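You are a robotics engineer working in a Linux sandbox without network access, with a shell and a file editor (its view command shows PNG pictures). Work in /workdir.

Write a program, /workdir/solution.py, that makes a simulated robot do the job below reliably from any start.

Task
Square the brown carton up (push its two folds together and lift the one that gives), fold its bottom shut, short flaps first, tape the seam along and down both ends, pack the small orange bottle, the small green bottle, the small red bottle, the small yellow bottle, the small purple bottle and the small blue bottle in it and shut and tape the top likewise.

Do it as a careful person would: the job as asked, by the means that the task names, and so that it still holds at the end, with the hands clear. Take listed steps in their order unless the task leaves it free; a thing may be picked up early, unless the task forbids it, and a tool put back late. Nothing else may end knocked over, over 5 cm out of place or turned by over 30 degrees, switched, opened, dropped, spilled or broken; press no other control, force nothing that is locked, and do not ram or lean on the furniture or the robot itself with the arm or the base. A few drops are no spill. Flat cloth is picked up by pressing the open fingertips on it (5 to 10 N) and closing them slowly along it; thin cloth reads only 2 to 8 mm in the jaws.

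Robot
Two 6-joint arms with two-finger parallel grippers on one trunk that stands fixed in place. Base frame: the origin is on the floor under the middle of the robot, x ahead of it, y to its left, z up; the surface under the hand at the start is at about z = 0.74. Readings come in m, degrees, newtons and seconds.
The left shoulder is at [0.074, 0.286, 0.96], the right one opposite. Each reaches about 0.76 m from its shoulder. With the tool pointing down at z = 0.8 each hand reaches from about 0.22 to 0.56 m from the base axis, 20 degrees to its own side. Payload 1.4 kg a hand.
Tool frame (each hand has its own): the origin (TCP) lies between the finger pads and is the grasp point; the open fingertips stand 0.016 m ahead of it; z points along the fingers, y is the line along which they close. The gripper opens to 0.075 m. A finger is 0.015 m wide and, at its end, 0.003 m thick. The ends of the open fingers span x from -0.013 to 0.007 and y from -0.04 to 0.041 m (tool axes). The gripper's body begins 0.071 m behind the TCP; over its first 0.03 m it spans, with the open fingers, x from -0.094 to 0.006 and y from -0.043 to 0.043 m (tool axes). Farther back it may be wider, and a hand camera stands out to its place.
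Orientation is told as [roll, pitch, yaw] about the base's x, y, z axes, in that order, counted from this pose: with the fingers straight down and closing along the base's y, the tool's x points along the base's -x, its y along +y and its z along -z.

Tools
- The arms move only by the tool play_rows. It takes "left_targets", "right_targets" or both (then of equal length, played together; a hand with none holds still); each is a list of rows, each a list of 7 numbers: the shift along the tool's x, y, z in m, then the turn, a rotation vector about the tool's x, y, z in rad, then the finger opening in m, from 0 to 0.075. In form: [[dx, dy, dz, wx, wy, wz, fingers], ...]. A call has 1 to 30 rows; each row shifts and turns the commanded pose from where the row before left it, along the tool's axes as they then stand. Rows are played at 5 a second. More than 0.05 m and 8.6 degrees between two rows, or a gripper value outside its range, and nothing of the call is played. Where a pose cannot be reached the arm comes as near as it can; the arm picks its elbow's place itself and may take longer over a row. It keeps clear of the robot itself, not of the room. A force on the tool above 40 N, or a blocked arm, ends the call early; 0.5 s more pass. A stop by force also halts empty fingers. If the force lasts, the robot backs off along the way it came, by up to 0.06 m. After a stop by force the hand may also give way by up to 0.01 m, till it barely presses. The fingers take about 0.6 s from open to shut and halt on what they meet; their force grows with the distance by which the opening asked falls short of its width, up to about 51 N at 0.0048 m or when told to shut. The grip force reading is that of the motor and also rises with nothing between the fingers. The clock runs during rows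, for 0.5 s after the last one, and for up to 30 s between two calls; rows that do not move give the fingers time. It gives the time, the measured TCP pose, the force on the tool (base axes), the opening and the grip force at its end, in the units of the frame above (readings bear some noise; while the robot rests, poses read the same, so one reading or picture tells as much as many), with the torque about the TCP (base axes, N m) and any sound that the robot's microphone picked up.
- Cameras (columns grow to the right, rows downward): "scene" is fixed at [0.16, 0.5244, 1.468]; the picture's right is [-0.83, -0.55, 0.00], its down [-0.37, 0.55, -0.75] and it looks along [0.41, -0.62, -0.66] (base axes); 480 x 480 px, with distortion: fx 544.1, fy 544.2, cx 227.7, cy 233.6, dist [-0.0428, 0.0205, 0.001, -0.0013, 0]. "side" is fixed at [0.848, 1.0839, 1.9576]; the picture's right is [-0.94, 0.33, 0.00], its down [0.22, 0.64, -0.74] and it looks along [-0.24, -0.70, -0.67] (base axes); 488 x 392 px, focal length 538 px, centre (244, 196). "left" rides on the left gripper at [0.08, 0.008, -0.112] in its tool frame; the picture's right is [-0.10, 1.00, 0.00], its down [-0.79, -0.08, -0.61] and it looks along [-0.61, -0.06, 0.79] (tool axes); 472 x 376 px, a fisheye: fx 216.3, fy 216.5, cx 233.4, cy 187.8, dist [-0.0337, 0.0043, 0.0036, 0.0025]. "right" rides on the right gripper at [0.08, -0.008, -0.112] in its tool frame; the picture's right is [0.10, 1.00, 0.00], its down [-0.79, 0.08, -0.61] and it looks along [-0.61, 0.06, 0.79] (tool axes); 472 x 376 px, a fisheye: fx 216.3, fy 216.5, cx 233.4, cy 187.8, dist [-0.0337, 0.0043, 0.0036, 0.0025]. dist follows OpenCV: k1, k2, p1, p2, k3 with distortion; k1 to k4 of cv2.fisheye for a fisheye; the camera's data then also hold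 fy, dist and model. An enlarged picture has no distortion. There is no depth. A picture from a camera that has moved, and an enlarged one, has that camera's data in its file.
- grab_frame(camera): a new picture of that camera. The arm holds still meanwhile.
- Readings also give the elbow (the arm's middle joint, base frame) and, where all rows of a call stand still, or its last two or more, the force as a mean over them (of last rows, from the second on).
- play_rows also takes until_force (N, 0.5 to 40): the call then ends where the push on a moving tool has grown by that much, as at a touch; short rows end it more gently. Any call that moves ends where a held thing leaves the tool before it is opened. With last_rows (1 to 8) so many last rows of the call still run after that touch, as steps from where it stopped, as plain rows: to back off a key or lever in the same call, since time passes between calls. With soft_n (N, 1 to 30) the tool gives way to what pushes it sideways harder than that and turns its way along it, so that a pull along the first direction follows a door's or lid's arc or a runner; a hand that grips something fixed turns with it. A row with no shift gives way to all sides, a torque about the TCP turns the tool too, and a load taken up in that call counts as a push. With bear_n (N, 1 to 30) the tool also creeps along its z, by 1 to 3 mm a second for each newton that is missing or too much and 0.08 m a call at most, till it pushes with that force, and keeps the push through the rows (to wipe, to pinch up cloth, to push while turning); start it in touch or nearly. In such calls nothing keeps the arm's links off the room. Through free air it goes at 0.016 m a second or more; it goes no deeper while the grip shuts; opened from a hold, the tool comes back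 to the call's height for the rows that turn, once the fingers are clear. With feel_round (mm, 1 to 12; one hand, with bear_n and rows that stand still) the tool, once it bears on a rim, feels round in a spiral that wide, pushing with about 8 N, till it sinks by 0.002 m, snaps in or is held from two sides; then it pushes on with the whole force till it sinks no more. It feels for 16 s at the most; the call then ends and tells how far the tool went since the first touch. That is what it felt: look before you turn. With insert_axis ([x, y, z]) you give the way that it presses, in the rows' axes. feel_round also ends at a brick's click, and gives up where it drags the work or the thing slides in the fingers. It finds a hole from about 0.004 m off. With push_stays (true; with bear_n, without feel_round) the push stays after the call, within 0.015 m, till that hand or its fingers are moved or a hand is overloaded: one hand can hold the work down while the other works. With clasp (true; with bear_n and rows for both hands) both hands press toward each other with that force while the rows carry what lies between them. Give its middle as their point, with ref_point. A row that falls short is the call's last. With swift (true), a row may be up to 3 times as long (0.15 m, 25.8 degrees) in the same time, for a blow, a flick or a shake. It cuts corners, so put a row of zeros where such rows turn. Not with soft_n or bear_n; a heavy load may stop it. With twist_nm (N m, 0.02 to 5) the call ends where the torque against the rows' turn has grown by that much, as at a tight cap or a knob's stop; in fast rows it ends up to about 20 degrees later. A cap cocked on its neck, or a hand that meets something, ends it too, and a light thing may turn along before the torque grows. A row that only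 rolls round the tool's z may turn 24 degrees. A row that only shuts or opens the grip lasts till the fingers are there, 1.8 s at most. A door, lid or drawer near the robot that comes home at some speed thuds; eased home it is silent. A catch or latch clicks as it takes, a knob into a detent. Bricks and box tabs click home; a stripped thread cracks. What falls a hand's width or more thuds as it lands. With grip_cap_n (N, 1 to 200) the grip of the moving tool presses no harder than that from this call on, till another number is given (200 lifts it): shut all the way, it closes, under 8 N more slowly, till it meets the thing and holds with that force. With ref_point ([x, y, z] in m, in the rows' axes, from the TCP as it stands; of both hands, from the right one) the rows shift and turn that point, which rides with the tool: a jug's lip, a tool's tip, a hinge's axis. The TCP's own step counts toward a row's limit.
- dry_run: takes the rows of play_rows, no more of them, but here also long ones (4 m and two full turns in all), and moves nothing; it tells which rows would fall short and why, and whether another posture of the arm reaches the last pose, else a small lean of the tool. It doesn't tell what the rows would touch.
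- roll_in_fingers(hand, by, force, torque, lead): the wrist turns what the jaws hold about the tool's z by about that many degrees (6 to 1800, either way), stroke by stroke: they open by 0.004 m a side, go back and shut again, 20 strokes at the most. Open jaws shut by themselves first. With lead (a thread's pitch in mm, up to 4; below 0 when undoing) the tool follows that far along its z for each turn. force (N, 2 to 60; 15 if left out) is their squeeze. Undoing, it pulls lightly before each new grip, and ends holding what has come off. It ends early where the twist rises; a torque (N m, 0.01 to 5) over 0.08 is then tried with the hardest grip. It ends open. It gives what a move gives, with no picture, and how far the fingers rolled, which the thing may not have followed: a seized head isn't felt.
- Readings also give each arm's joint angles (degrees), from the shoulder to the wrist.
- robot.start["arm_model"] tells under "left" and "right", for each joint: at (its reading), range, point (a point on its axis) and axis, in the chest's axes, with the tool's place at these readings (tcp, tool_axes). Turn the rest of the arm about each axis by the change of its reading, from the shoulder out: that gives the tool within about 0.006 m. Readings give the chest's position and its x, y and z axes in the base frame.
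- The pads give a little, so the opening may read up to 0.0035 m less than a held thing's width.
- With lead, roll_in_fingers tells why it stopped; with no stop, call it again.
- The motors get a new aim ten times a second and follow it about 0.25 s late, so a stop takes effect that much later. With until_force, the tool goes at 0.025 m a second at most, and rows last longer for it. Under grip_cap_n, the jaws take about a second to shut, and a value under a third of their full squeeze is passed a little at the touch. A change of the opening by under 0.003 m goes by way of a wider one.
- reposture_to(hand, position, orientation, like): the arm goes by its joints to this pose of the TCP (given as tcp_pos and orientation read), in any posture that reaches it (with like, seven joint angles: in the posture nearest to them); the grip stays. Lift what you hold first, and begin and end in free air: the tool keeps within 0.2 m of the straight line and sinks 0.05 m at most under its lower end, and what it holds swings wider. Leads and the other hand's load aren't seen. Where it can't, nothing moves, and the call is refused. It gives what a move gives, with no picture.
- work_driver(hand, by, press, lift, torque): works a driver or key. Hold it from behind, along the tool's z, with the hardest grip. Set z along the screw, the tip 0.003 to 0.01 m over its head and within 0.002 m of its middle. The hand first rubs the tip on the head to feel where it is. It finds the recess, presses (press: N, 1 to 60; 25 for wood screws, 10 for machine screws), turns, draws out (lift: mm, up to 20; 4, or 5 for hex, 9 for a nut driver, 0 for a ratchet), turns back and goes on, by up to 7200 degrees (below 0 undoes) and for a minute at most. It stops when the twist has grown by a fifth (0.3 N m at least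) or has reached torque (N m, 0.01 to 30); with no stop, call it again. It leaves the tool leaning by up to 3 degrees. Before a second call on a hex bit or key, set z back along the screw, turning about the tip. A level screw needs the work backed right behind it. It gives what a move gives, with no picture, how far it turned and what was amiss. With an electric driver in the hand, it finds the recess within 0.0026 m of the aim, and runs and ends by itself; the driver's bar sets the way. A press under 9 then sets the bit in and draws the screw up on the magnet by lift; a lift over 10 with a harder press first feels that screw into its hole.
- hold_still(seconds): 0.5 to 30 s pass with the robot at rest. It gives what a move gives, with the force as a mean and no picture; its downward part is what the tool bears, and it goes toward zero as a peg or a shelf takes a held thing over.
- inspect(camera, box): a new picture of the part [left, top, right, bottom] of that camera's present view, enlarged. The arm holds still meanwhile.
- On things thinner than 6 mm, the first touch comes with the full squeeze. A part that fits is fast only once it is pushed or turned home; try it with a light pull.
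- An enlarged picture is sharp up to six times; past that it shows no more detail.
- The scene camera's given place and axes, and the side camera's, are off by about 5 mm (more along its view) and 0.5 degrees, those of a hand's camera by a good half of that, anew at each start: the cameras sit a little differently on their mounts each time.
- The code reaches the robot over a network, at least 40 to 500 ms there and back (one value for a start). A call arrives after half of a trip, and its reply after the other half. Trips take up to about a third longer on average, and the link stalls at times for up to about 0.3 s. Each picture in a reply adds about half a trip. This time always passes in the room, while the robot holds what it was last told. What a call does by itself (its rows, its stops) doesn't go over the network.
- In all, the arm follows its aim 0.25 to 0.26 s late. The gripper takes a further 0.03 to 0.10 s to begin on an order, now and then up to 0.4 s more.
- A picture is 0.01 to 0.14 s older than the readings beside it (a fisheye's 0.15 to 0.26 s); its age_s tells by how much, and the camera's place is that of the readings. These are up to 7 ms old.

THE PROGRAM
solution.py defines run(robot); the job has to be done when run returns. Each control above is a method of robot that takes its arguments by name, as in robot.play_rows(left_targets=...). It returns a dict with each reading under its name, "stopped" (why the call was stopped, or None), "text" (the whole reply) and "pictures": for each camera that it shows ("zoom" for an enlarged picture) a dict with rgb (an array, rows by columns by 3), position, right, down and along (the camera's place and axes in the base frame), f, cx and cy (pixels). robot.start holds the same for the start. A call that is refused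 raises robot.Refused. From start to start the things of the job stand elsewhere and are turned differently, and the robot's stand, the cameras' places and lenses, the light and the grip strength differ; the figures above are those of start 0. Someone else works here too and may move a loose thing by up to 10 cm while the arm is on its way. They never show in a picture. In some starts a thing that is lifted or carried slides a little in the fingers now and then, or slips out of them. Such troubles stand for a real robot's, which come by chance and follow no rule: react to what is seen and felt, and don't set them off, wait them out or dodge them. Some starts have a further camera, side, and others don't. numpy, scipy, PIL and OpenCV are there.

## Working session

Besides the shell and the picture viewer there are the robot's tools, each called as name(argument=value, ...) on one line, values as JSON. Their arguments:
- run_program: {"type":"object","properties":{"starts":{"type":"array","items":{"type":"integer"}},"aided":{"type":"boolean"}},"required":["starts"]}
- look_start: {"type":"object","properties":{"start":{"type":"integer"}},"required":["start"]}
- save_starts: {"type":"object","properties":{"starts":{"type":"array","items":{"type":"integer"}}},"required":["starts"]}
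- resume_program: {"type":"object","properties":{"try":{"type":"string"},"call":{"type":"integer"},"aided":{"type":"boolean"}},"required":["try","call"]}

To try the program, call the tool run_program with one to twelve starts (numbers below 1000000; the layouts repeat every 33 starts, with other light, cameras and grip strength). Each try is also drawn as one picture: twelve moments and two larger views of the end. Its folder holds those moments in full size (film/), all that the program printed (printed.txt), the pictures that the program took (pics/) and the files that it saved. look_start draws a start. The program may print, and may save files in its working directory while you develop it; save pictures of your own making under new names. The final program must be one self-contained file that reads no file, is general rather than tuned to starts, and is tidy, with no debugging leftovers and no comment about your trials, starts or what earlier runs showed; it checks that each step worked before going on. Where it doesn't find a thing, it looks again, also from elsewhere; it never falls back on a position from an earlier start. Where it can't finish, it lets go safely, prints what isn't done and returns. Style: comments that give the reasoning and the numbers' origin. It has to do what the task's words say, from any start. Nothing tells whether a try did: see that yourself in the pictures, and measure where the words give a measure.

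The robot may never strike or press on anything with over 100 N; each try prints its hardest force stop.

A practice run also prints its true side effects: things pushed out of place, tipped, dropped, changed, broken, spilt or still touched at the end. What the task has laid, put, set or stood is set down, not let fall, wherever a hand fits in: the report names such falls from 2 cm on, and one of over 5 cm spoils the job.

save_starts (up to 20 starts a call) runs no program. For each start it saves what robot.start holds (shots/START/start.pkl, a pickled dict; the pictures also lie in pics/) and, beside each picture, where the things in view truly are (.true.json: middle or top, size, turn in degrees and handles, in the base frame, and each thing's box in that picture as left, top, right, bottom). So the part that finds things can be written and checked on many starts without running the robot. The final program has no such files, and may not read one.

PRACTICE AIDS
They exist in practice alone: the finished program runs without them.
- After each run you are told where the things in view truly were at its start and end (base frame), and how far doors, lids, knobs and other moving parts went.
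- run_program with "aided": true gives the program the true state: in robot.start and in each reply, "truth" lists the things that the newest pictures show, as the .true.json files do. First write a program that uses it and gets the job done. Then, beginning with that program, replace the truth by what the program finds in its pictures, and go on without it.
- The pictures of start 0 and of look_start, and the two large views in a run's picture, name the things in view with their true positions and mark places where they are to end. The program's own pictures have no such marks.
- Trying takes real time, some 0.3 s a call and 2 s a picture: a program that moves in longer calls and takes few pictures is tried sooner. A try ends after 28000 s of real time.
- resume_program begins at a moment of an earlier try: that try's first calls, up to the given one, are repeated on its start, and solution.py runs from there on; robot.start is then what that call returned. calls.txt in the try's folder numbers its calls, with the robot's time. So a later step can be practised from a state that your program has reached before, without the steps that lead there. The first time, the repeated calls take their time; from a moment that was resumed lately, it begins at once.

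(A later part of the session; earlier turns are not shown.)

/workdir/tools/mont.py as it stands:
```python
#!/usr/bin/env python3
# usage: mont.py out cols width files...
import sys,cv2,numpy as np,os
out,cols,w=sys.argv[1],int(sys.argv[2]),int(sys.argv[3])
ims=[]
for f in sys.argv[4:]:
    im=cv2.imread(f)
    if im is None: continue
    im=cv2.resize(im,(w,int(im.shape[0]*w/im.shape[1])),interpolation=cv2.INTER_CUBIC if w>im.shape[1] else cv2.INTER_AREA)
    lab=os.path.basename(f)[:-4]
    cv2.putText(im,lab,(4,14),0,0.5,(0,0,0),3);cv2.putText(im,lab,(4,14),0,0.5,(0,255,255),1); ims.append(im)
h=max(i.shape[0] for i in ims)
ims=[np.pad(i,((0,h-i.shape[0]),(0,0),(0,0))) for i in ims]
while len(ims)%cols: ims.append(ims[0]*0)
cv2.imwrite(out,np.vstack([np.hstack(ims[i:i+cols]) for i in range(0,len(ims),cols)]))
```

run_program(starts=[5,38,71,104], aided=true)

```text
start 5: the program ran to its end; ended at 52 s after 43 calls; force stops 0; side effects: order carton back bottom is still touched; picture: runs/012_start5/film.png
truly, at the start (base frame, m): brown carton middle [0.481, 0.116, 0.742], turned -89.0 degrees; small orange bottle middle [0.412, -0.312, 0.793], turned -34.0 degrees; brown carton inside top [0.425, 0.115, 0.798], turned -89.0 degrees; small green bottle middle [0.491, -0.244, 0.793], turned -158.0 degrees; small red bottle middle [0.644, -0.321, 0.793], turned 69.0 degrees; small yellow bottle middle [0.715, -0.163, 0.793], turned 74.0 degrees; small purple bottle middle [0.632, -0.158, 0.793], turned 142.0 degrees; small blue bottle middle [0.678, 0.016, 0.793], turned -94.0 degrees; brown carton front bottom flap middle [0.39, 0.114, 0.742], turned to 0.0 degrees (shut 90.0, open 0.0); brown carton back bottom flap middle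 [0.393, 0.004, 0.749], turned to 0.0 degrees (shut 90.0, open 0.0); brown carton left bottom flap middle [0.394, 0.139, 0.748], turned to 0.0 degrees (shut 90.0, open 0.0); brown carton left wall middle [0.481, 0.141, 0.748], turned to 2.0 degrees (shut 90.0, open 0.0); brown carton back wall middle [0.483, 0.006, 0.749], turned to 178.0 degrees (shut 90.0, open 0.0); brown carton left top flap middle [0.568, 0.142, 0.748], turned to 0.0 degrees (shut 90.0, open 0.0); brown carton front top flap middle [0.572, 0.117, 0.742], turned to 0.0 degrees (shut 90.0, open 0.0); brown carton back top flap middle [0.574, 0.008, 0.749], turned to 0.0 degrees (shut 90.0, open 0.0)
truly, at the end (base frame, m): brown carton middle [0.487, 0.116, 0.742], turned -84.0 degrees; small orange bottle middle [0.412, -0.312, 0.793], turned -34.0 degrees; brown carton inside top [0.431, 0.11, 0.798], turned -84.0 degrees; small green bottle middle [0.491, -0.244, 0.793], turned -158.0 degrees; small red bottle middle [0.644, -0.321, 0.793], turned 69.0 degrees; small yellow bottle middle [0.715, -0.163, 0.793], turned 74.0 degrees; small purple bottle middle [0.632, -0.158, 0.793], turned 142.0 degrees; small blue bottle middle [0.678, 0.016, 0.793], turned -94.0 degrees; brown carton front bottom flap middle [0.397, 0.107, 0.742], turned to 0.1 degrees (shut 90.0, open 0.0); brown carton back bottom flap middle [0.408, -0.003, 0.749], turned to 1.0 degrees (shut 90.0, open 0.0); brown carton left bottom flap middle [0.398, 0.132, 0.747], turned to 0.0 degrees (shut 90.0, open 0.0); brown carton right bottom flap middle [0.414, -0.027, 0.743], turned to -0.3 degrees (shut 90.0, open 0.0); brown carton back wall middle [0.498, 0.007, 0.749], turned to 178.0 degrees (shut 90.0, open 0.0);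 brown carton left wall middle [0.485, 0.141, 0.748], turned to 2.0 degrees (shut 90.0, open 0.0); brown carton right wall middle [0.501, -0.019, 0.744], turned to 2.0 degrees (shut 90.0, open 0.0); brown carton front top flap middle [0.578, 0.125, 0.742], turned to 0.2 degrees (shut 90.0, open 0.0)
truly, parts that move: brown carton front bottom flap turns from 90 (shut) to 0 (open) degrees: 0 at the start, 0 to 0.1 on the way, 0.1 at the end; brown carton back bottom flap turns from 90 (shut) to 0 (open) degrees: 0 at the start, -5.1 to 1 on the way, 1 at the end; brown carton left bottom flap turns from 90 (shut) to 0 (open) degrees: 0 at the start, 0 to 0 on the way, 0 at the end; brown carton left wall turns from 90 (shut) to 0 (open) degrees: 2 at the start, 2 to 2 on the way, 2 at the end; brown carton back wall turns from 90 (shut) to 0 (open) degrees: 178 at the start, 178 to 178 on the way, 178 at the end; brown carton left top flap turns from 90 (shut) to 0 (open) degrees: 0 at the start, 0 to 0 on the way, 0 at the end; brown carton front top flap turns from 90 (shut) to 0 (open) degrees: 0 at the start, 0 to 0.2 on the way, 0.2 at the end; brown carton back top flap turns from 90 (shut) to 0 (open) degrees: 0 at the start, 0 to 0 on the way, 0 at the end

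start 38: the program ran to its end; ended at 54 s after 47 calls; force stops 0; side effects: order carton back bottom is still touched; picture: runs/012_start38/film.png
truly, at the start (base frame, m): brown carton middle [0.481, 0.116, 0.742], turned -89.0 degrees; small orange bottle middle [0.412, -0.312, 0.793], turned -34.0 degrees; brown carton inside top [0.425, 0.115, 0.798], turned -89.0 degrees; small green bottle middle [0.491, -0.244, 0.793], turned -158.0 degrees; small red bottle middle [0.644, -0.321, 0.793], turned 69.0 degrees; small yellow bottle middle [0.715, -0.163, 0.793], turned 74.0 degrees; small purple bottle middle [0.632, -0.158, 0.793], turned 142.0 degrees; small blue bottle middle [0.678, 0.016, 0.793], turned -94.0 degrees; brown carton back bottom flap middle [0.393, 0.004, 0.749], turned to 0.0 degrees (shut 90.0, open 0.0); brown carton front bottom flap middle [0.39, 0.114, 0.742], turned to 0.0 degrees (shut 90.0, open 0.0); brown carton left bottom flap middle [0.394, 0.139, 0.748], turned to 0.0 degrees (shut 90.0, open 0.0); brown carton back wall middle [0.483, 0.006, 0.749], turned to 178.0 degrees (shut 90.0, open 0.0); brown carton left wall middle [0.481, 0.141, 0.748], turned to 2.0 degrees (shut 90.0, open 0.0); brown carton right wall middle [0.484, -0.02, 0.744], turned to 2.0 degrees (shut 90.0, open 0.0); brown carton back top flap middle [0.574, 0.008, 0.749], turned to 0.0 degrees (shut 90.0, open 0.0); brown carton left top flap middle [0.568, 0.142, 0.748], turned to 0.0 degrees (shut 90.0, open 0.0)
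truly, at the end (base frame, m): brown carton middle [0.485, 0.118, 0.742], turned -85.0 degrees; small orange bottle middle [0.412, -0.312, 0.793], turned -34.0 degrees; brown carton inside top [0.428, 0.113, 0.798], turned -85.0 degrees; small green bottle middle [0.491, -0.244, 0.793], turned -158.0 degrees; small red bottle middle [0.644, -0.321, 0.793], turned 69.0 degrees; small yellow bottle middle [0.715, -0.163, 0.793], turned 74.0 degrees; small purple bottle middle [0.632, -0.158, 0.793], turned 142.0 degrees; small blue bottle middle [0.678, 0.016, 0.793], turned -94.0 degrees; brown carton back bottom flap middle [0.404, 0.0, 0.749], turned to 1.0 degrees (shut 90.0, open 0.0); brown carton front bottom flap middle [0.394, 0.11, 0.742], turned to 0.3 degrees (shut 90.0, open 0.0); brown carton left bottom flap middle [0.396, 0.135, 0.747], turned to 0.0 degrees (shut 90.0, open 0.0); brown carton right bottom flap middle [0.411, -0.024, 0.743], turned to -0.3 degrees (shut 90.0, open 0.0); brown carton back wall middle [0.495, 0.009, 0.749], turned to 178.0 degrees (shut 90.0, open 0.0); brown carton left wall middle [0.482, 0.143, 0.748], turned to 2.0 degrees (shut 90.0, open 0.0); brown carton right wall middle [0.497, -0.016, 0.744], turned to 2.0 degrees (shut 90.0, open 0.0); brown carton back top flap middle [0.585, 0.017, 0.749], turned to 0.0 degrees (shut 90.0, open 0.0)
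truly, parts that move: brown carton back bottom flap turns from 90 (shut) to 0 (open) degrees: 0 at the start, -5.6 to 1 on the way, 1 at the end; brown carton front bottom flap turns from 90 (shut) to 0 (open) degrees: 0 at the start, 0 to 0.3 on the way, 0.3 at the end; brown carton left bottom flap turns from 90 (shut) to 0 (open) degrees: 0 at the start, 0 to 0 on the way, 0 at the end; brown carton back wall turns from 90 (shut) to 0 (open) degrees: 178 at the start, 178 to 178 on the way, 178 at the end; brown carton left wall turns from 90 (shut) to 0 (open) degrees: 2 at the start, 2 to 2 on the way, 2 at the end; brown carton right wall turns from 90 (shut) to 0 (open) degrees: 2 at the start, 2 to 2 on the way, 2 at the end; brown carton back top flap turns from 90 (shut) to 0 (open) degrees: 0 at the start, 0 to 0 on the way, 0 at the end; brown carton left top flap turns from 90 (shut) to 0 (open) degrees: 0 at the start, 0 to 0 on the way, 0 at the end

start 71: the program crashed; ended at 1 s after 1 calls; force stops 0; side effects: none; picture: runs/012_start71/film.png
truly, at the start (base frame, m): brown carton middle [0.481, 0.116, 0.742], turned -89.0 degrees; small orange bottle middle [0.412, -0.312, 0.793], turned -34.0 degrees; brown carton inside top [0.425, 0.115, 0.798], turned -89.0 degrees; small green bottle middle [0.491, -0.244, 0.793], turned -158.0 degrees; small red bottle middle [0.644, -0.321, 0.793], turned 69.0 degrees; small yellow bottle middle [0.715, -0.163, 0.793], turned 74.0 degrees; small purple bottle middle [0.632, -0.158, 0.793], turned 142.0 degrees; small blue bottle middle [0.678, 0.016, 0.793], turned -94.0 degrees; brown carton back bottom flap middle [0.393, 0.004, 0.749], turned to 0.0 degrees (shut 90.0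, open 0.0); brown carton front bottom flap middle [0.39, 0.114, 0.742], turned to 0.0 degrees (shut 90.0, open 0.0); brown carton left bottom flap middle [0.394, 0.139, 0.748], turned to 0.0 degrees (shut 90.0, open 0.0); brown carton back wall middle [0.483, 0.006, 0.749], turned to 178.0 degrees (shut 90.0, open 0.0); brown carton left wall middle [0.481, 0.141, 0.748], turned to 2.0 degrees (shut 90.0, open 0.0); brown carton right wall middle [0.484, -0.02, 0.744], turned to 2.0 degrees (shut 90.0, open 0.0); brown carton back top flap middle [0.574, 0.008, 0.749], turned to 0.0 degrees (shut 90.0, open 0.0); brown carton left top flap middle [0.568, 0.142, 0.748], turned to 0.0 degrees (shut 90.0, open 0.0)
truly, at the end (base frame, m): brown carton middle [0.481, 0.116, 0.742], turned -89.0 degrees; small orange bottle middle [0.412, -0.312, 0.793], turned -34.0 degrees; brown carton inside top [0.425, 0.115, 0.798], turned -89.0 degrees; small green bottle middle [0.491, -0.244, 0.793], turned -158.0 degrees; small red bottle middle [0.644, -0.321, 0.793], turned 69.0 degrees; small yellow bottle middle [0.715, -0.163, 0.793], turned 74.0 degrees; small purple bottle middle [0.632, -0.158, 0.793], turned 142.0 degrees; small blue bottle middle [0.678, 0.016, 0.793], turned -94.0 degrees; brown carton back bottom flap middle [0.393, 0.004, 0.749], turned to 0.0 degrees (shut 90.0, open 0.0); brown carton front bottom flap middle [0.39, 0.114, 0.742], turned to 0.0 degrees (shut 90.0, open 0.0); brown carton left bottom flap middle [0.394, 0.139, 0.748], turned to 0.0 degrees (shut 90.0, open 0.0); brown carton back wall middle [0.483, 0.006, 0.749], turned to 178.0 degrees (shut 90.0, open 0.0); brown carton left wall middle [0.481, 0.141, 0.748], turned to 2.0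 degrees (shut 90.0, open 0.0); brown carton right wall middle [0.484, -0.02, 0.744], turned to 2.0 degrees (shut 90.0, open 0.0); brown carton back top flap middle [0.574, 0.008, 0.749], turned to 0.0 degrees (shut 90.0, open 0.0); brown carton left top flap middle [0.568, 0.142, 0.748], turned to 0.0 degrees (shut 90.0, open 0.0)
truly, parts that move: brown carton back bottom flap turns from 90 (shut) to 0 (open) degrees: 0 at the start, 0 to 0 on the way, 0 at the end; brown carton front bottom flap turns from 90 (shut) to 0 (open) degrees: 0 at the start, 0 to 0 on the way, 0 at the end; brown carton left bottom flap turns from 90 (shut) to 0 (open) degrees: 0 at the start, 0 to 0 on the way, 0 at the end; brown carton back wall turns from 90 (shut) to 0 (open) degrees: 178 at the start, 178 to 178 on the way, 178 at the end; brown carton left wall turns from 90 (shut) to 0 (open) degrees: 2 at the start, 2 to 2 on the way, 2 at the end; brown carton right wall turns from 90 (shut) to 0 (open) degrees: 2 at the start, 2 to 2 on the way, 2 at the end; brown carton back top flap turns from 90 (shut) to 0 (open) degrees: 0 at the start, 0 to 0 on the way, 0 at the end; brown carton left top flap turns from 90 (shut) to 0 (open) degrees: 0 at the start, 0 to 0 on the way, 0 at the end
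Traceback (most recent call last):
  File "solution.py", line 354, in run
    g = TRUTH['blue tape gun']; G = pose(vec(*g['centre']), rot(Z, g['yaw']))
        ~~~~~^^^^^^^^^^^^^^^^^
KeyError: 'blue tape gun'

start 104: the program ran to its end; ended at 49 s after 28 calls; force stops 0; side effects: tape gun is still touched; picture: runs/012_start104/film.png
truly, at the start (base frame, m): brown carton middle [0.481, 0.116, 0.742], turned -89.0 degrees; small orange bottle middle [0.412, -0.312, 0.793], turned -34.0 degrees; brown carton inside top [0.425, 0.115, 0.798], turned -89.0 degrees; small green bottle middle [0.491, -0.244, 0.793], turned -158.0 degrees; small red bottle middle [0.644, -0.321, 0.793], turned 69.0 degrees; small yellow bottle middle [0.715, -0.163, 0.793], turned 74.0 degrees; small purple bottle middle [0.632, -0.158, 0.793], turned 142.0 degrees; small blue bottle middle [0.678, 0.016, 0.793], turned -94.0 degrees; folded blue t-shirt middle [0.495, 0.615, 0.771], turned -179.0 degrees; blue tape gun middle [0.537, 0.359, 0.769], turned 13.0 degrees; folded white t-shirt middle [0.501, 0.61, 0.75], turned 179.0 degrees; brown carton left bottom flap middle [0.394, 0.139, 0.748], turned to 0.0 degrees (shut 90.0, open 0.0); brown carton front bottom flap middle [0.39, 0.114, 0.742], turned to 0.0 degrees (shut 90.0, open 0.0); brown carton left wall middle [0.481, 0.141, 0.748], turned to 2.0 degrees (shut 90.0, open 0.0)
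truly, at the end (base frame, m): brown carton middle [0.481, 0.116, 0.742], turned -89.0 degrees; small orange bottle middle [0.412, -0.312, 0.793], turned -34.0 degrees; brown carton inside top [0.425, 0.115, 0.798], turned -89.0 degrees; small green bottle middle [0.491, -0.244, 0.793], turned -158.0 degrees; small red bottle middle [0.644, -0.321, 0.793], turned 69.0 degrees; small yellow bottle middle [0.715, -0.163, 0.793], turned 74.0 degrees; small purple bottle middle [0.632, -0.158, 0.793], turned 142.0 degrees; small blue bottle middle [0.678, 0.016, 0.793], turned -94.0 degrees; blue tape gun middle [0.503, 0.085, 0.962], turned -88.0 degrees; brown carton left wall middle [0.481, 0.141, 0.748], turned to 2.0 degrees (shut 90.0, open 0.0); brown carton left top flap middle [0.568, 0.142, 0.748], turned to 0.0 degrees (shut 90.0, open 0.0); brown carton front top flap middle [0.572, 0.117, 0.742], turned to 0.0 degrees (shut 90.0, open 0.0); brown carton back wall middle [0.483, 0.006, 0.749], turned to 178.0 degrees (shut 90.0, open 0.0); brown carton back top flap middle [0.574, 0.008, 0.749], turned to 0.7 degrees (shut 90.0, open 0.0); brown carton right wall middle [0.484, -0.02, 0.744], turned to 2.0 degrees (shut 90.0, open 0.0); brown carton left bottom flap middle [0.394, 0.139, 0.748], turned to 0.0 degrees (shut 90.0, open 0.0)
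truly, parts that move: brown carton left bottom flap turns from 90 (shut) to 0 (open) degrees: 0 at the start, 0 to 0 on the way, 0 at the end; brown carton front bottom flap turns from 90 (shut) to 0 (open) degrees: 0 at the start, 0 to 0 on the way, 0 at the end; brown carton left wall turns from 90 (shut) to 0 (open) degrees: 2 at the start, 2 to 2 on the way, 2 at the end; brown carton left top flap turns from 90 (shut) to 0 (open) degrees: 0 at the start, 0 to 0 on the way, 0 at the end; brown carton front top flap turns from 90 (shut) to 0 (open) degrees: 0 at the start, 0 to 0 on the way, 0 at the end; brown carton back bottom flap turns from 90 (shut) to 0 (open) degrees: 0 at the start, 0 to 0 on the way, 0 at the end; brown carton back wall turns from 90 (shut) to 0 (open) degrees: 178 at the start, 178 to 178 on the way, 178 at the end; brown carton right wall turns from 90 (shut) to 0 (open) degrees: 2 at the start, 2 to 2 on the way, 2 at the end
```

```bash
cd /workdir; for d in $(tools/last 4); do cat $d/out.txt | cut -c1-200; done
```

```text
variant 0
z0 -0.00032472343946643445
hover #9 | l e(-6 4 -2; 0 1 -0) F(-0.5 0.8 7.8) w0.0 | r e(2 1 -0; 0 -0 0) F(0.8 2.0 -0.6) w0.0 | C [0.481, 0.115, 0.742] y-89 t0 lw2
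in #10 | l e(-2 3 -2; -0 0 -0) F(-1.0 0.8 6.2) w0.0 | r e(-2 -5 0; -1 1 -0) F(-3.7 -2.1 0.6) w0.0 | C [0.484, 0.115, 0.742] y-87 t0 lw2
a10 #12 | l e(-1 3 -2; -0 -0 -0) F(-0.4 0.8 5.8) w0.0 | r e(-2 -7 -6; -1 1 -0) F(-3.1 -1.5 -1.1) w0.0 | C [0.485, 0.115, 0.742] y-86 t0 bB-1 lw2
a20 #13 | l e(-0 3 -3; -0 -0 -0) F(0.2 1.2 6.6) w0.0 | r e(-3 -7 -9; -1 1 0) F(-2.4 -0.6 -3.8) w0.0 | C [0.485, 0.114, 0.742] y-86 t0 bB-5 lw2
a40 #14 | l e(2 2 -3; -0 -1 -0) F(0.4 0.1 6.6) w0.0 | r e(4 0 -1; 0 0 0) F(0.2 0.4 -0.5) w0.0 | C [0.486, 0.114, 0.742] y-85 t0 bB-1 lw2
a60 #16 | l e(2 2 -3; -0 -1 -0) F(-0.5 -0.1 6.6) w0.0 | r e(11 7 5; 2 -2 0) F(-0.4 -0.1 0.0) w0.0 | C [0.486, 0.114, 0.742] y-85 t0 bB-1 lw2
a90 #17 | l e(2 2 -3; -0 -1 -0) F(-0.4 0.4 7.3) w0.0 | r e(12 5 6; 2 -2 -0) F(-1.7 -1.3 0.1) w0.0 | C [0.486, 0.114, 0.742] y-85 t0 bB-1 lw2
a110 #18 | l e(2 2 -3; -0 -1 -0) F(-0.6 1.2 6.7) w0.0 | r e(12 3 6; 1 -2 -0) F(-1.6 -2.1 0.8) w0.0 | C [0.486, 0.114, 0.742] y-85 t0 bB-1 lw2
off #20 | l e(2 2 -3; -0 -1 -0) F(1.1 1.4 6.5) w0.0 | r e(1 -1 -2; -0 0 0) F(0.6 1.1 -0.3) w0.0 | C [0.486, 0.114, 0.742] y-85 t0 bB-1 lw2
off #21 | l e(7 2 -3; -0 -1 -1) F(-0.3 0.5 -0.8) w0.0 | r e(-1 -2 -2; -0 0 -0) F(0.7 1.2 -1.3) w0.0 | C [0.485, 0.115, 0.742] y-85 t0 bB-1 lw2
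later #22 | l e(2 3 -1; -0 -0 -1) F(-0.4 0.3 -0.7) w0.0 | r e(-1 -2 -2; -0 0 -0) F(0.8 1.4 -0.4) w0.0 | C [0.485, 0.115, 0.742] y-85 t0 bB-1 lw2
pin? #29 | l e(-2 -1 -0; 0 1 -1) F(-0.8 0.9 0.2) w0.0 | r e(1 -2 3; 0 0 -1) F(-3.7 0.2 -0.9) w0.0 | C [0.485, 0.115, 0.742] y-85 t0 bB-1 lw2
pin #30 | l e(-10 2 4; 1 2 -1) F(-8.9 5.6 23.7) w0.0 | r e(2 -2 3; 0 0 -1) F(-2.8 -0.6 0.3) w0.0 | C [0.485, 0.115, 0.742] y-85 t0 bB1 lw2
w0 #36 | l e(-7 1 3; 0 2 -1) F(-8.2 4.5 20.5) w0.0 | r e(5 5 6; 0 -2 0) F(-1.6 -6.2 1.1) w0.0 | C [0.487, 0.116, 0.742] y-84 t0 bB1 lw2
w10 #37 | l e(-7 1 3; 0 2 -1) F(-7.1 3.9 20.7) w0.0 | r e(0 7 -5; 1 -0 -0) F(-0.8 -0.7 -1.8) w0.0 | C [0.487, 0.116, 0.742] y-84 t0 bB1 lw2
w20 #38 | l e(-7 1 3; 0 2 -1) F(-6.9 4.6 20.4) w0.0 | r e(-1 21 3; 3 -1 1) F(-0.1 -0.4 -0.5) w0.0 | C [0.487, 0.116, 0.742] y-84 t0 bB1 lw2
w30 #39 | l e(-7 1 3; 0 2 -1) F(-6.6 4.8 20.5) w0.0 | r e(-2 21 2; 3 -0 1) F(-0.2 0.7 -0.2) w0.0 | C [0.487, 0.116, 0.742] y-84 t0 bB1 lw2
w45 #40 | l e(-7 1 3; 0 2 -1) F(-6.9 3.6 19.7) w0.0 | r e(-2 22 3; 3 -0 1) F(-1.2 -0.8 0.8) w0.0 | C [0.487, 0.116, 0.742] y-84 t0 bB1 lw2
w60 #41 | l e(-7 1 3; 0 2 -1) F(-6.1 4.2 19.3) w0.0 | r e(-0 24 13; 4 -2 1) F(-2.5 -1.4 -0.6) w0.0 | C [0.487, 0.116, 0.742] y-84 t0 bB1 lw2
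released #43 | l e(-7 1 3; 0 2 -1) F(-8.2 5.9 20.4) w0.0 | r e(4 0 -0; 2 0 -1) F(2.7 0.4 0.7) w0.0 | C [0.487, 0.116, 0.742] y-84 t0 bB1 lw2
variant 1
z0 0.00034526232898213216
hover #12 | l e(-9 4 -3; -0 2 -1) F(-2.3 0.9 7.9) w0.0 | r e(-0 -2 0; -1 -0 0) F(-1.3 -1.1 2.5) w20.0 | C [0.481, 0.115, 0.742] y-89 t0 lw2
in #13 | l e(-8 3 -3; -0 1 -1) F(-1.7 0.3 6.5) w0.0 | r e(2 -1 1; -0 -0 0) F(-2.4 -1.2 0.8) w20.0 | C [0.481, 0.117, 0.742] y-87 t0 lw2
a10 #15 | l e(-7 3 -3; -0 1 -1) F(-1.3 0.0 7.7) w0.0 | r e(0 -1 -6; -0 1 0) F(-0.5 0.5 -2.9) w20.4 | C [0.481, 0.117, 0.742] y-87 t0 bB-2 lw2 rB2
a20 #16 | l e(-7 3 -3; -0 1 -1) F(-1.1 -0.2 6.3) w0.0 | r e(-2 -2 -9; -0 1 0) F(-0.6 0.1 -2.1) w20.4 | C [0.481, 0.117, 0.742] y-86 t0 bB-6 lw2 rB1
a40 #17 | l e(-3 2 -3; -1 0 -1) F(-0.9 -0.6 6.3) w0.0 | r e(-2 -3 -10; -1 2 0) F(-0.3 -0.9 -2.3) w20.0 | C [0.483, 0.117, 0.742] y-85 t0 lw2 rB1
a60 #19 | l e(-3 2 -3; -1 0 -1) F(-0.9 0.3 7.9) w0.0 | r e(7 4 2; 1 -1 0) F(0.8 0.0 -0.9) w20.0 | C [0.483, 0.117, 0.742] y-85 t0 lw2 rB1
a90 #20 | l e(-3 2 -3; -1 0 -1) F(-1.6 0.5 6.8) w0.0 | r e(9 3 8; 1 -2 -0) F(-0.9 -1.2 0.8) w20.0 | C [0.483, 0.117, 0.742] y-85 t0 lw2 rB1
a110 #21 | l e(-3 2 -3; -1 0 -1) F(-1.7 0.0 7.9) w0.0 | r e(8 1 7; 1 -2 -0) F(-1.0 -1.8 1.1) w20.0 | C [0.483, 0.117, 0.742] y-85 t0 lw2 rB1
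off #23 | l e(-3 2 -3; -1 0 -1) F(0.0 0.3 6.6) w0.0 | r e(1 3 -2; 0 -0 1) F(0.2 1.9 -0.3) w20.0 | C [0.483, 0.117, 0.742] y-85 t0 lw2 rB1
off #24 | l e(7 2 -0; -1 -2 -0) F(-0.4 -0.3 -0.5) w0.0 | r e(-1 -1 -2; -0 -0 -0) F(-0.1 1.7 -1.0) w20.0 | C [0.483, 0.118, 0.742] y-85 t0 lw2 rB1
later #25 | l e(2 3 1; -0 -0 -0) F(-0.3 -0.0 -0.7) w0.0 | r e(-1 -1 -2; -0 -0 -0) F(0.6 1.3 -0.7) w20.0 | C [0.483, 0.118, 0.742] y-85 t0 lw2 rB1
pin? #31 | l e(-0 -3 1; -0 -0 -0) F(-0.8 1.3 1.0) w0.0 | r e(1 -2 3; 0 -0 -0) F(-2.0 -0.5 0.6) w0.0 | C [0.483, 0.118, 0.742] y-85 t0 lw2 rB1
pin #32 | l e(-8 0 4; 0 2 -1) F(-8.1 5.5 21.1) w0.0 | r e(1 -2 3; 0 -0 -0) F(-1.9 -1.3 -0.3) w0.0 | C [0.483, 0.118, 0.742] y-85 t0 bB1 lw2
w0 #40 | l e(-7 -0 4; 0 2 -1) F(-7.0 3.7 18.7) w0.0 | r e(1 7 5; 1 -1 1) F(-1.3 -3.8 -0.8) w0.0 | C [0.484, 0.119, 0.742] y-85 t0 bB1 lw2
w10 #41 | l e(-7 -0 3; 0 2 -1) F(-7.1 4.4 20.0) w0.0 | r e(-1 5 -8; 1 -0 0) F(0.1 -1.4 -1.8) w0.0 | C [0.484, 0.119, 0.742] y-85 t0 bB1 lw2
w20 #42 | l e(-7 -0 3; 0 2 -1) F(-7.0 3.1 19.6) w0.0 | r e(-2 21 3; 3 -0 1) F(-0.3 0.5 0.0) w0.0 | C [0.484, 0.119, 0.742] y-85 t0 bB1 lw2
w30 #43 | l e(-7 -0 3; 0 2 -1) F(-7.0 4.0 20.2) w0.0 | r e(-2 21 3; 3 -0 1) F(0.7 0.1 -1.3) w0.0 | C [0.484, 0.118, 0.742] y-85 t0 bB1 lw2
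w45 #44 | l e(-7 -0 4; 0 2 -1) F(-7.6 3.8 19.9) w0.0 | r e(-2 23 2; 4 -0 1) F(0.1 -0.7 -0.1) w0.0 | C [0.484, 0.118, 0.742] y-85 t0 bB1 lw2
w60 #45 | l e(-7 -0 4; 0 2 -1) F(-6.1 3.8 18.5) w0.0 | r e(-3 24 8; 4 -1 2) F(-2.8 -0.5 0.0) w0.0 | C [0.484, 0.118, 0.742] y-85 t0 bB1 lw2
released #47 | l e(-7 -0 4; 0 2 -1) F(-7.4 6.0 19.6) w0.0 | r e(3 1 -1; 2 0 -1) F(2.3 0.0 0.4) w0.0 | C [0.485, 0.118, 0.742] y-85 t0 bB1 lw2
variant 2
variant 3
[ -2.039   33.2369 125.4708 -18.1891  97.0202   8.439 ]
at #5 | l e(0 0 -1; -0 -0 0) F(0.0 -1.0 0.4) w50.2 | C [0.481, 0.116, 0.742] y-89 t0 lw2
shut #6 | l e(0 2 0; 0 -0 1) F(-0.6 -1.0 3.7) w22.0 | C [0.481, 0.116, 0.742] y-89 t0 lw2 | G [0.537, 0.362, 0.77] y15 t3
up #8 | l e(-4 2 -6; 0 1 1) F(-0.4 0.8 -4.8) w21.7 | C [0.481, 0.116, 0.742] y-89 t0 lw2 | G [0.532, 0.362, 0.84] y16 t3
later #10 | l e(-7 2 -7; 0 2 1) F(-0.1 -0.0 -5.0) w21.7 | C [0.481, 0.116, 0.742] y-89 t0 lw2 | G [0.528, 0.362, 0.838] y16 t4
later #11 | l e(-7 2 -6; 0 2 1) F(0.1 0.1 -5.2) w21.7 | C [0.481, 0.116, 0.742] y-89 t0 lw2 | G [0.529, 0.362, 0.839] y16 t4
[  7.8094  21.9694  75.8483  72.9841  40.6292 102.0444]
upright #14 | l e(-0 3 -9; 2 -1 -1) F(-2.5 -0.5 -4.8) w21.7 | C [0.481, 0.116, 0.742] y-89 t0 lw2 | G [0.418, 0.093, 1.02] y-46 t92
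later #16 | l e(-0 2 -7; 2 1 0) F(-2.2 -0.0 -5.2) w21.7 | C [0.481, 0.116, 0.742] y-89 t0 lw2 | G [0.417, 0.092, 1.022] y-80 t92
z0.93 #18 | l e(-3 1 -6; 1 1 1) F(0.0 0.1 -3.5) w21.7 | C [0.481, 0.116, 0.742] y-89 t0 lw2 | G [0.414, 0.091, 0.924] y-89 t93
z0.91 #19 | l e(-2 0 -5; 1 1 1) F(0.0 0.7 -3.0) w21.7 | C [0.481, 0.116, 0.742] y-89 t0 lw2 | G [0.416, 0.091, 0.905] y-85 t93
z0.9 #20 | l e(1 -2 3; 0 -1 0) F(-0.2 0.1 -1.6) w21.7 | C [0.481, 0.116, 0.742] y-89 t0 lw2 | G [0.419, 0.087, 0.904] y-68 t94
z0.89 #21 | l e(4 -4 12; -1 -1 0) F(-0.3 0.8 0.4) w21.7 | C [0.481, 0.116, 0.742] y-89 t0 lw2 | G [0.423, 0.084, 0.903] y-66 t96
x0.45 #23 | l e(1 -5 12; -2 -2 -1) F(-1.3 -0.6 -1.6) w21.7 | C [0.481, 0.116, 0.742] y-89 t0 lw2 | G [0.449, 0.081, 0.903] y-63 t96
x0.48 #24 | l e(1 -4 12; -2 -2 -1) F(-2.3 -0.6 -1.9) w21.7 | C [0.481, 0.116, 0.742] y-89 t0 lw2 | G [0.479, 0.082, 0.902] y-62 t96
x0.51 #25 | l e(1 -3 12; -2 -2 -1) F(-3.2 0.5 -1.0) w21.7 | C [0.481, 0.116, 0.742] y-89 t0 bT1 lw2 | G [0.508, 0.083, 0.902] y-62 t96
up #27 | l e(-1 -1 -7; -1 1 -1) F(-1.8 -0.8 -5.0) w21.7 | C [0.481, 0.116, 0.742] y-89 t0 bT1 lw2 | G [0.503, 0.085, 0.962] y-88 t95
```

```bash
cd /workdir; python3 tools/mont.py v/a.png 4 400 $(ls runs/012_start104/pics/*.png | grep -v 000_ | tail -8)
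```

```text
(no output)
```

View /workdir/v/a.png

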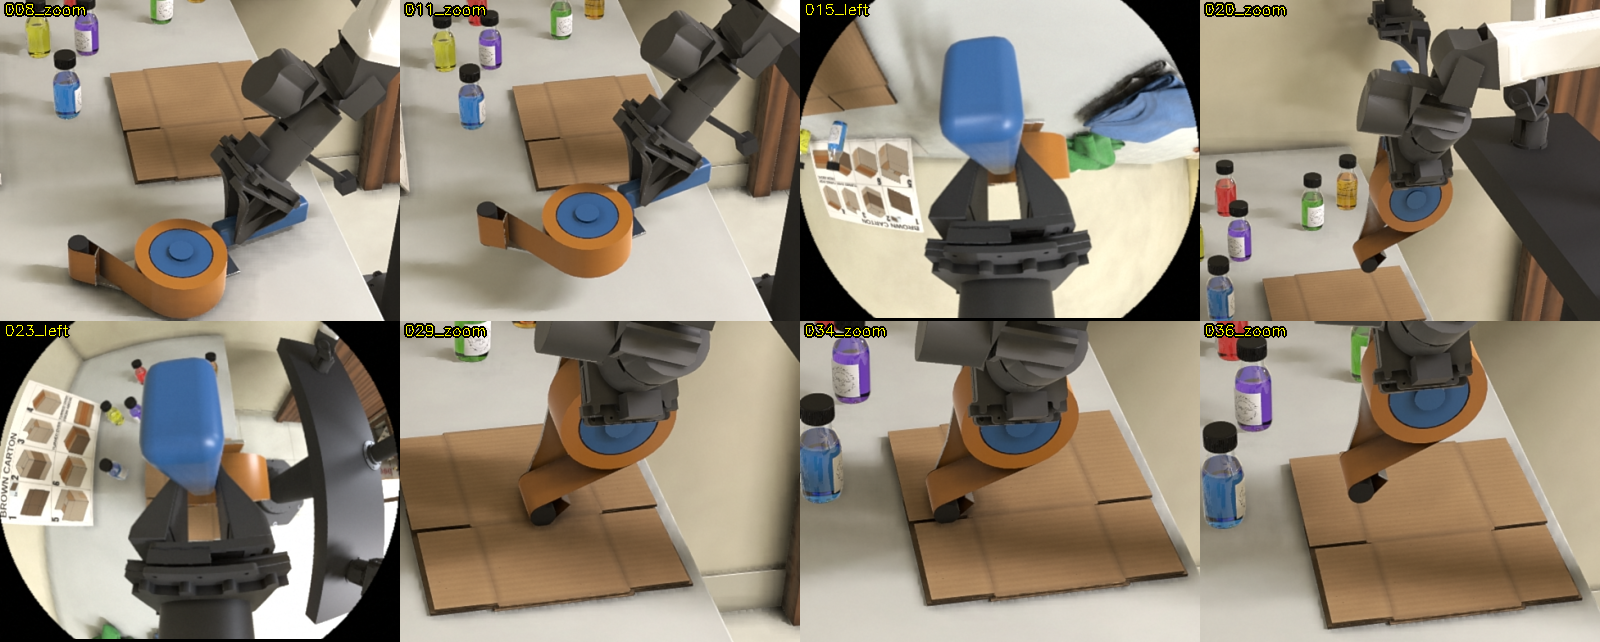

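```bash
cd /workdir; ls runs/003_start3/pics runs/004_start3/pics | grep png | tr '\n' ' '; python3 tools/mont.py v/a.png 6 260 $(ls runs/00[34]_start3/pics/*zoom.png)
```

```text
000_left.png 000_right.png 000_scene.png 000_side.png 001_zoom.png 002_zoom.png 003_zoom.png 004_zoom.png 005_zoom.png 006_zoom.png 007_zoom.png 008_zoom.png 009_zoom.png 010_zoom.png 011_zoom.png 012_left.png 000_left.png 000_right.png 000_scene.png 000_side.png 
```

View /workdir/v/a.png

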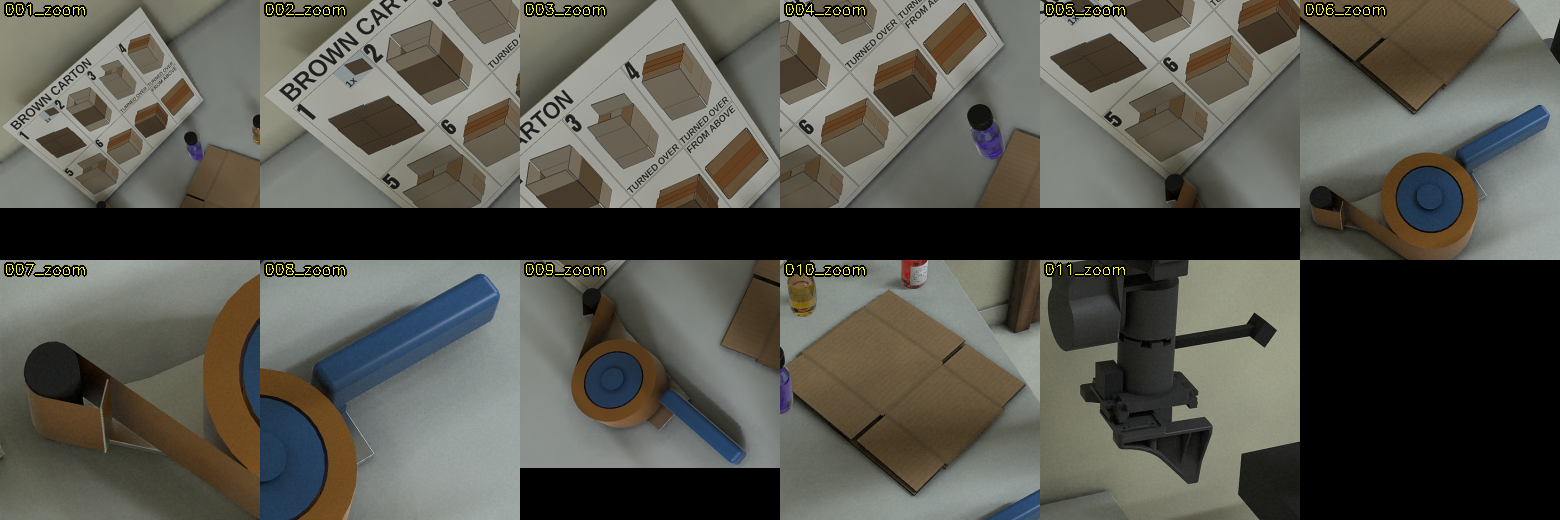

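```bash
cd /workdir; python3 tools/mont.py v/a.png 2 760 runs/003_start3/pics/00[67]_zoom.png runs/012_start104/pics/0{29,36}_zoom.png
```

```text
(no output)
```

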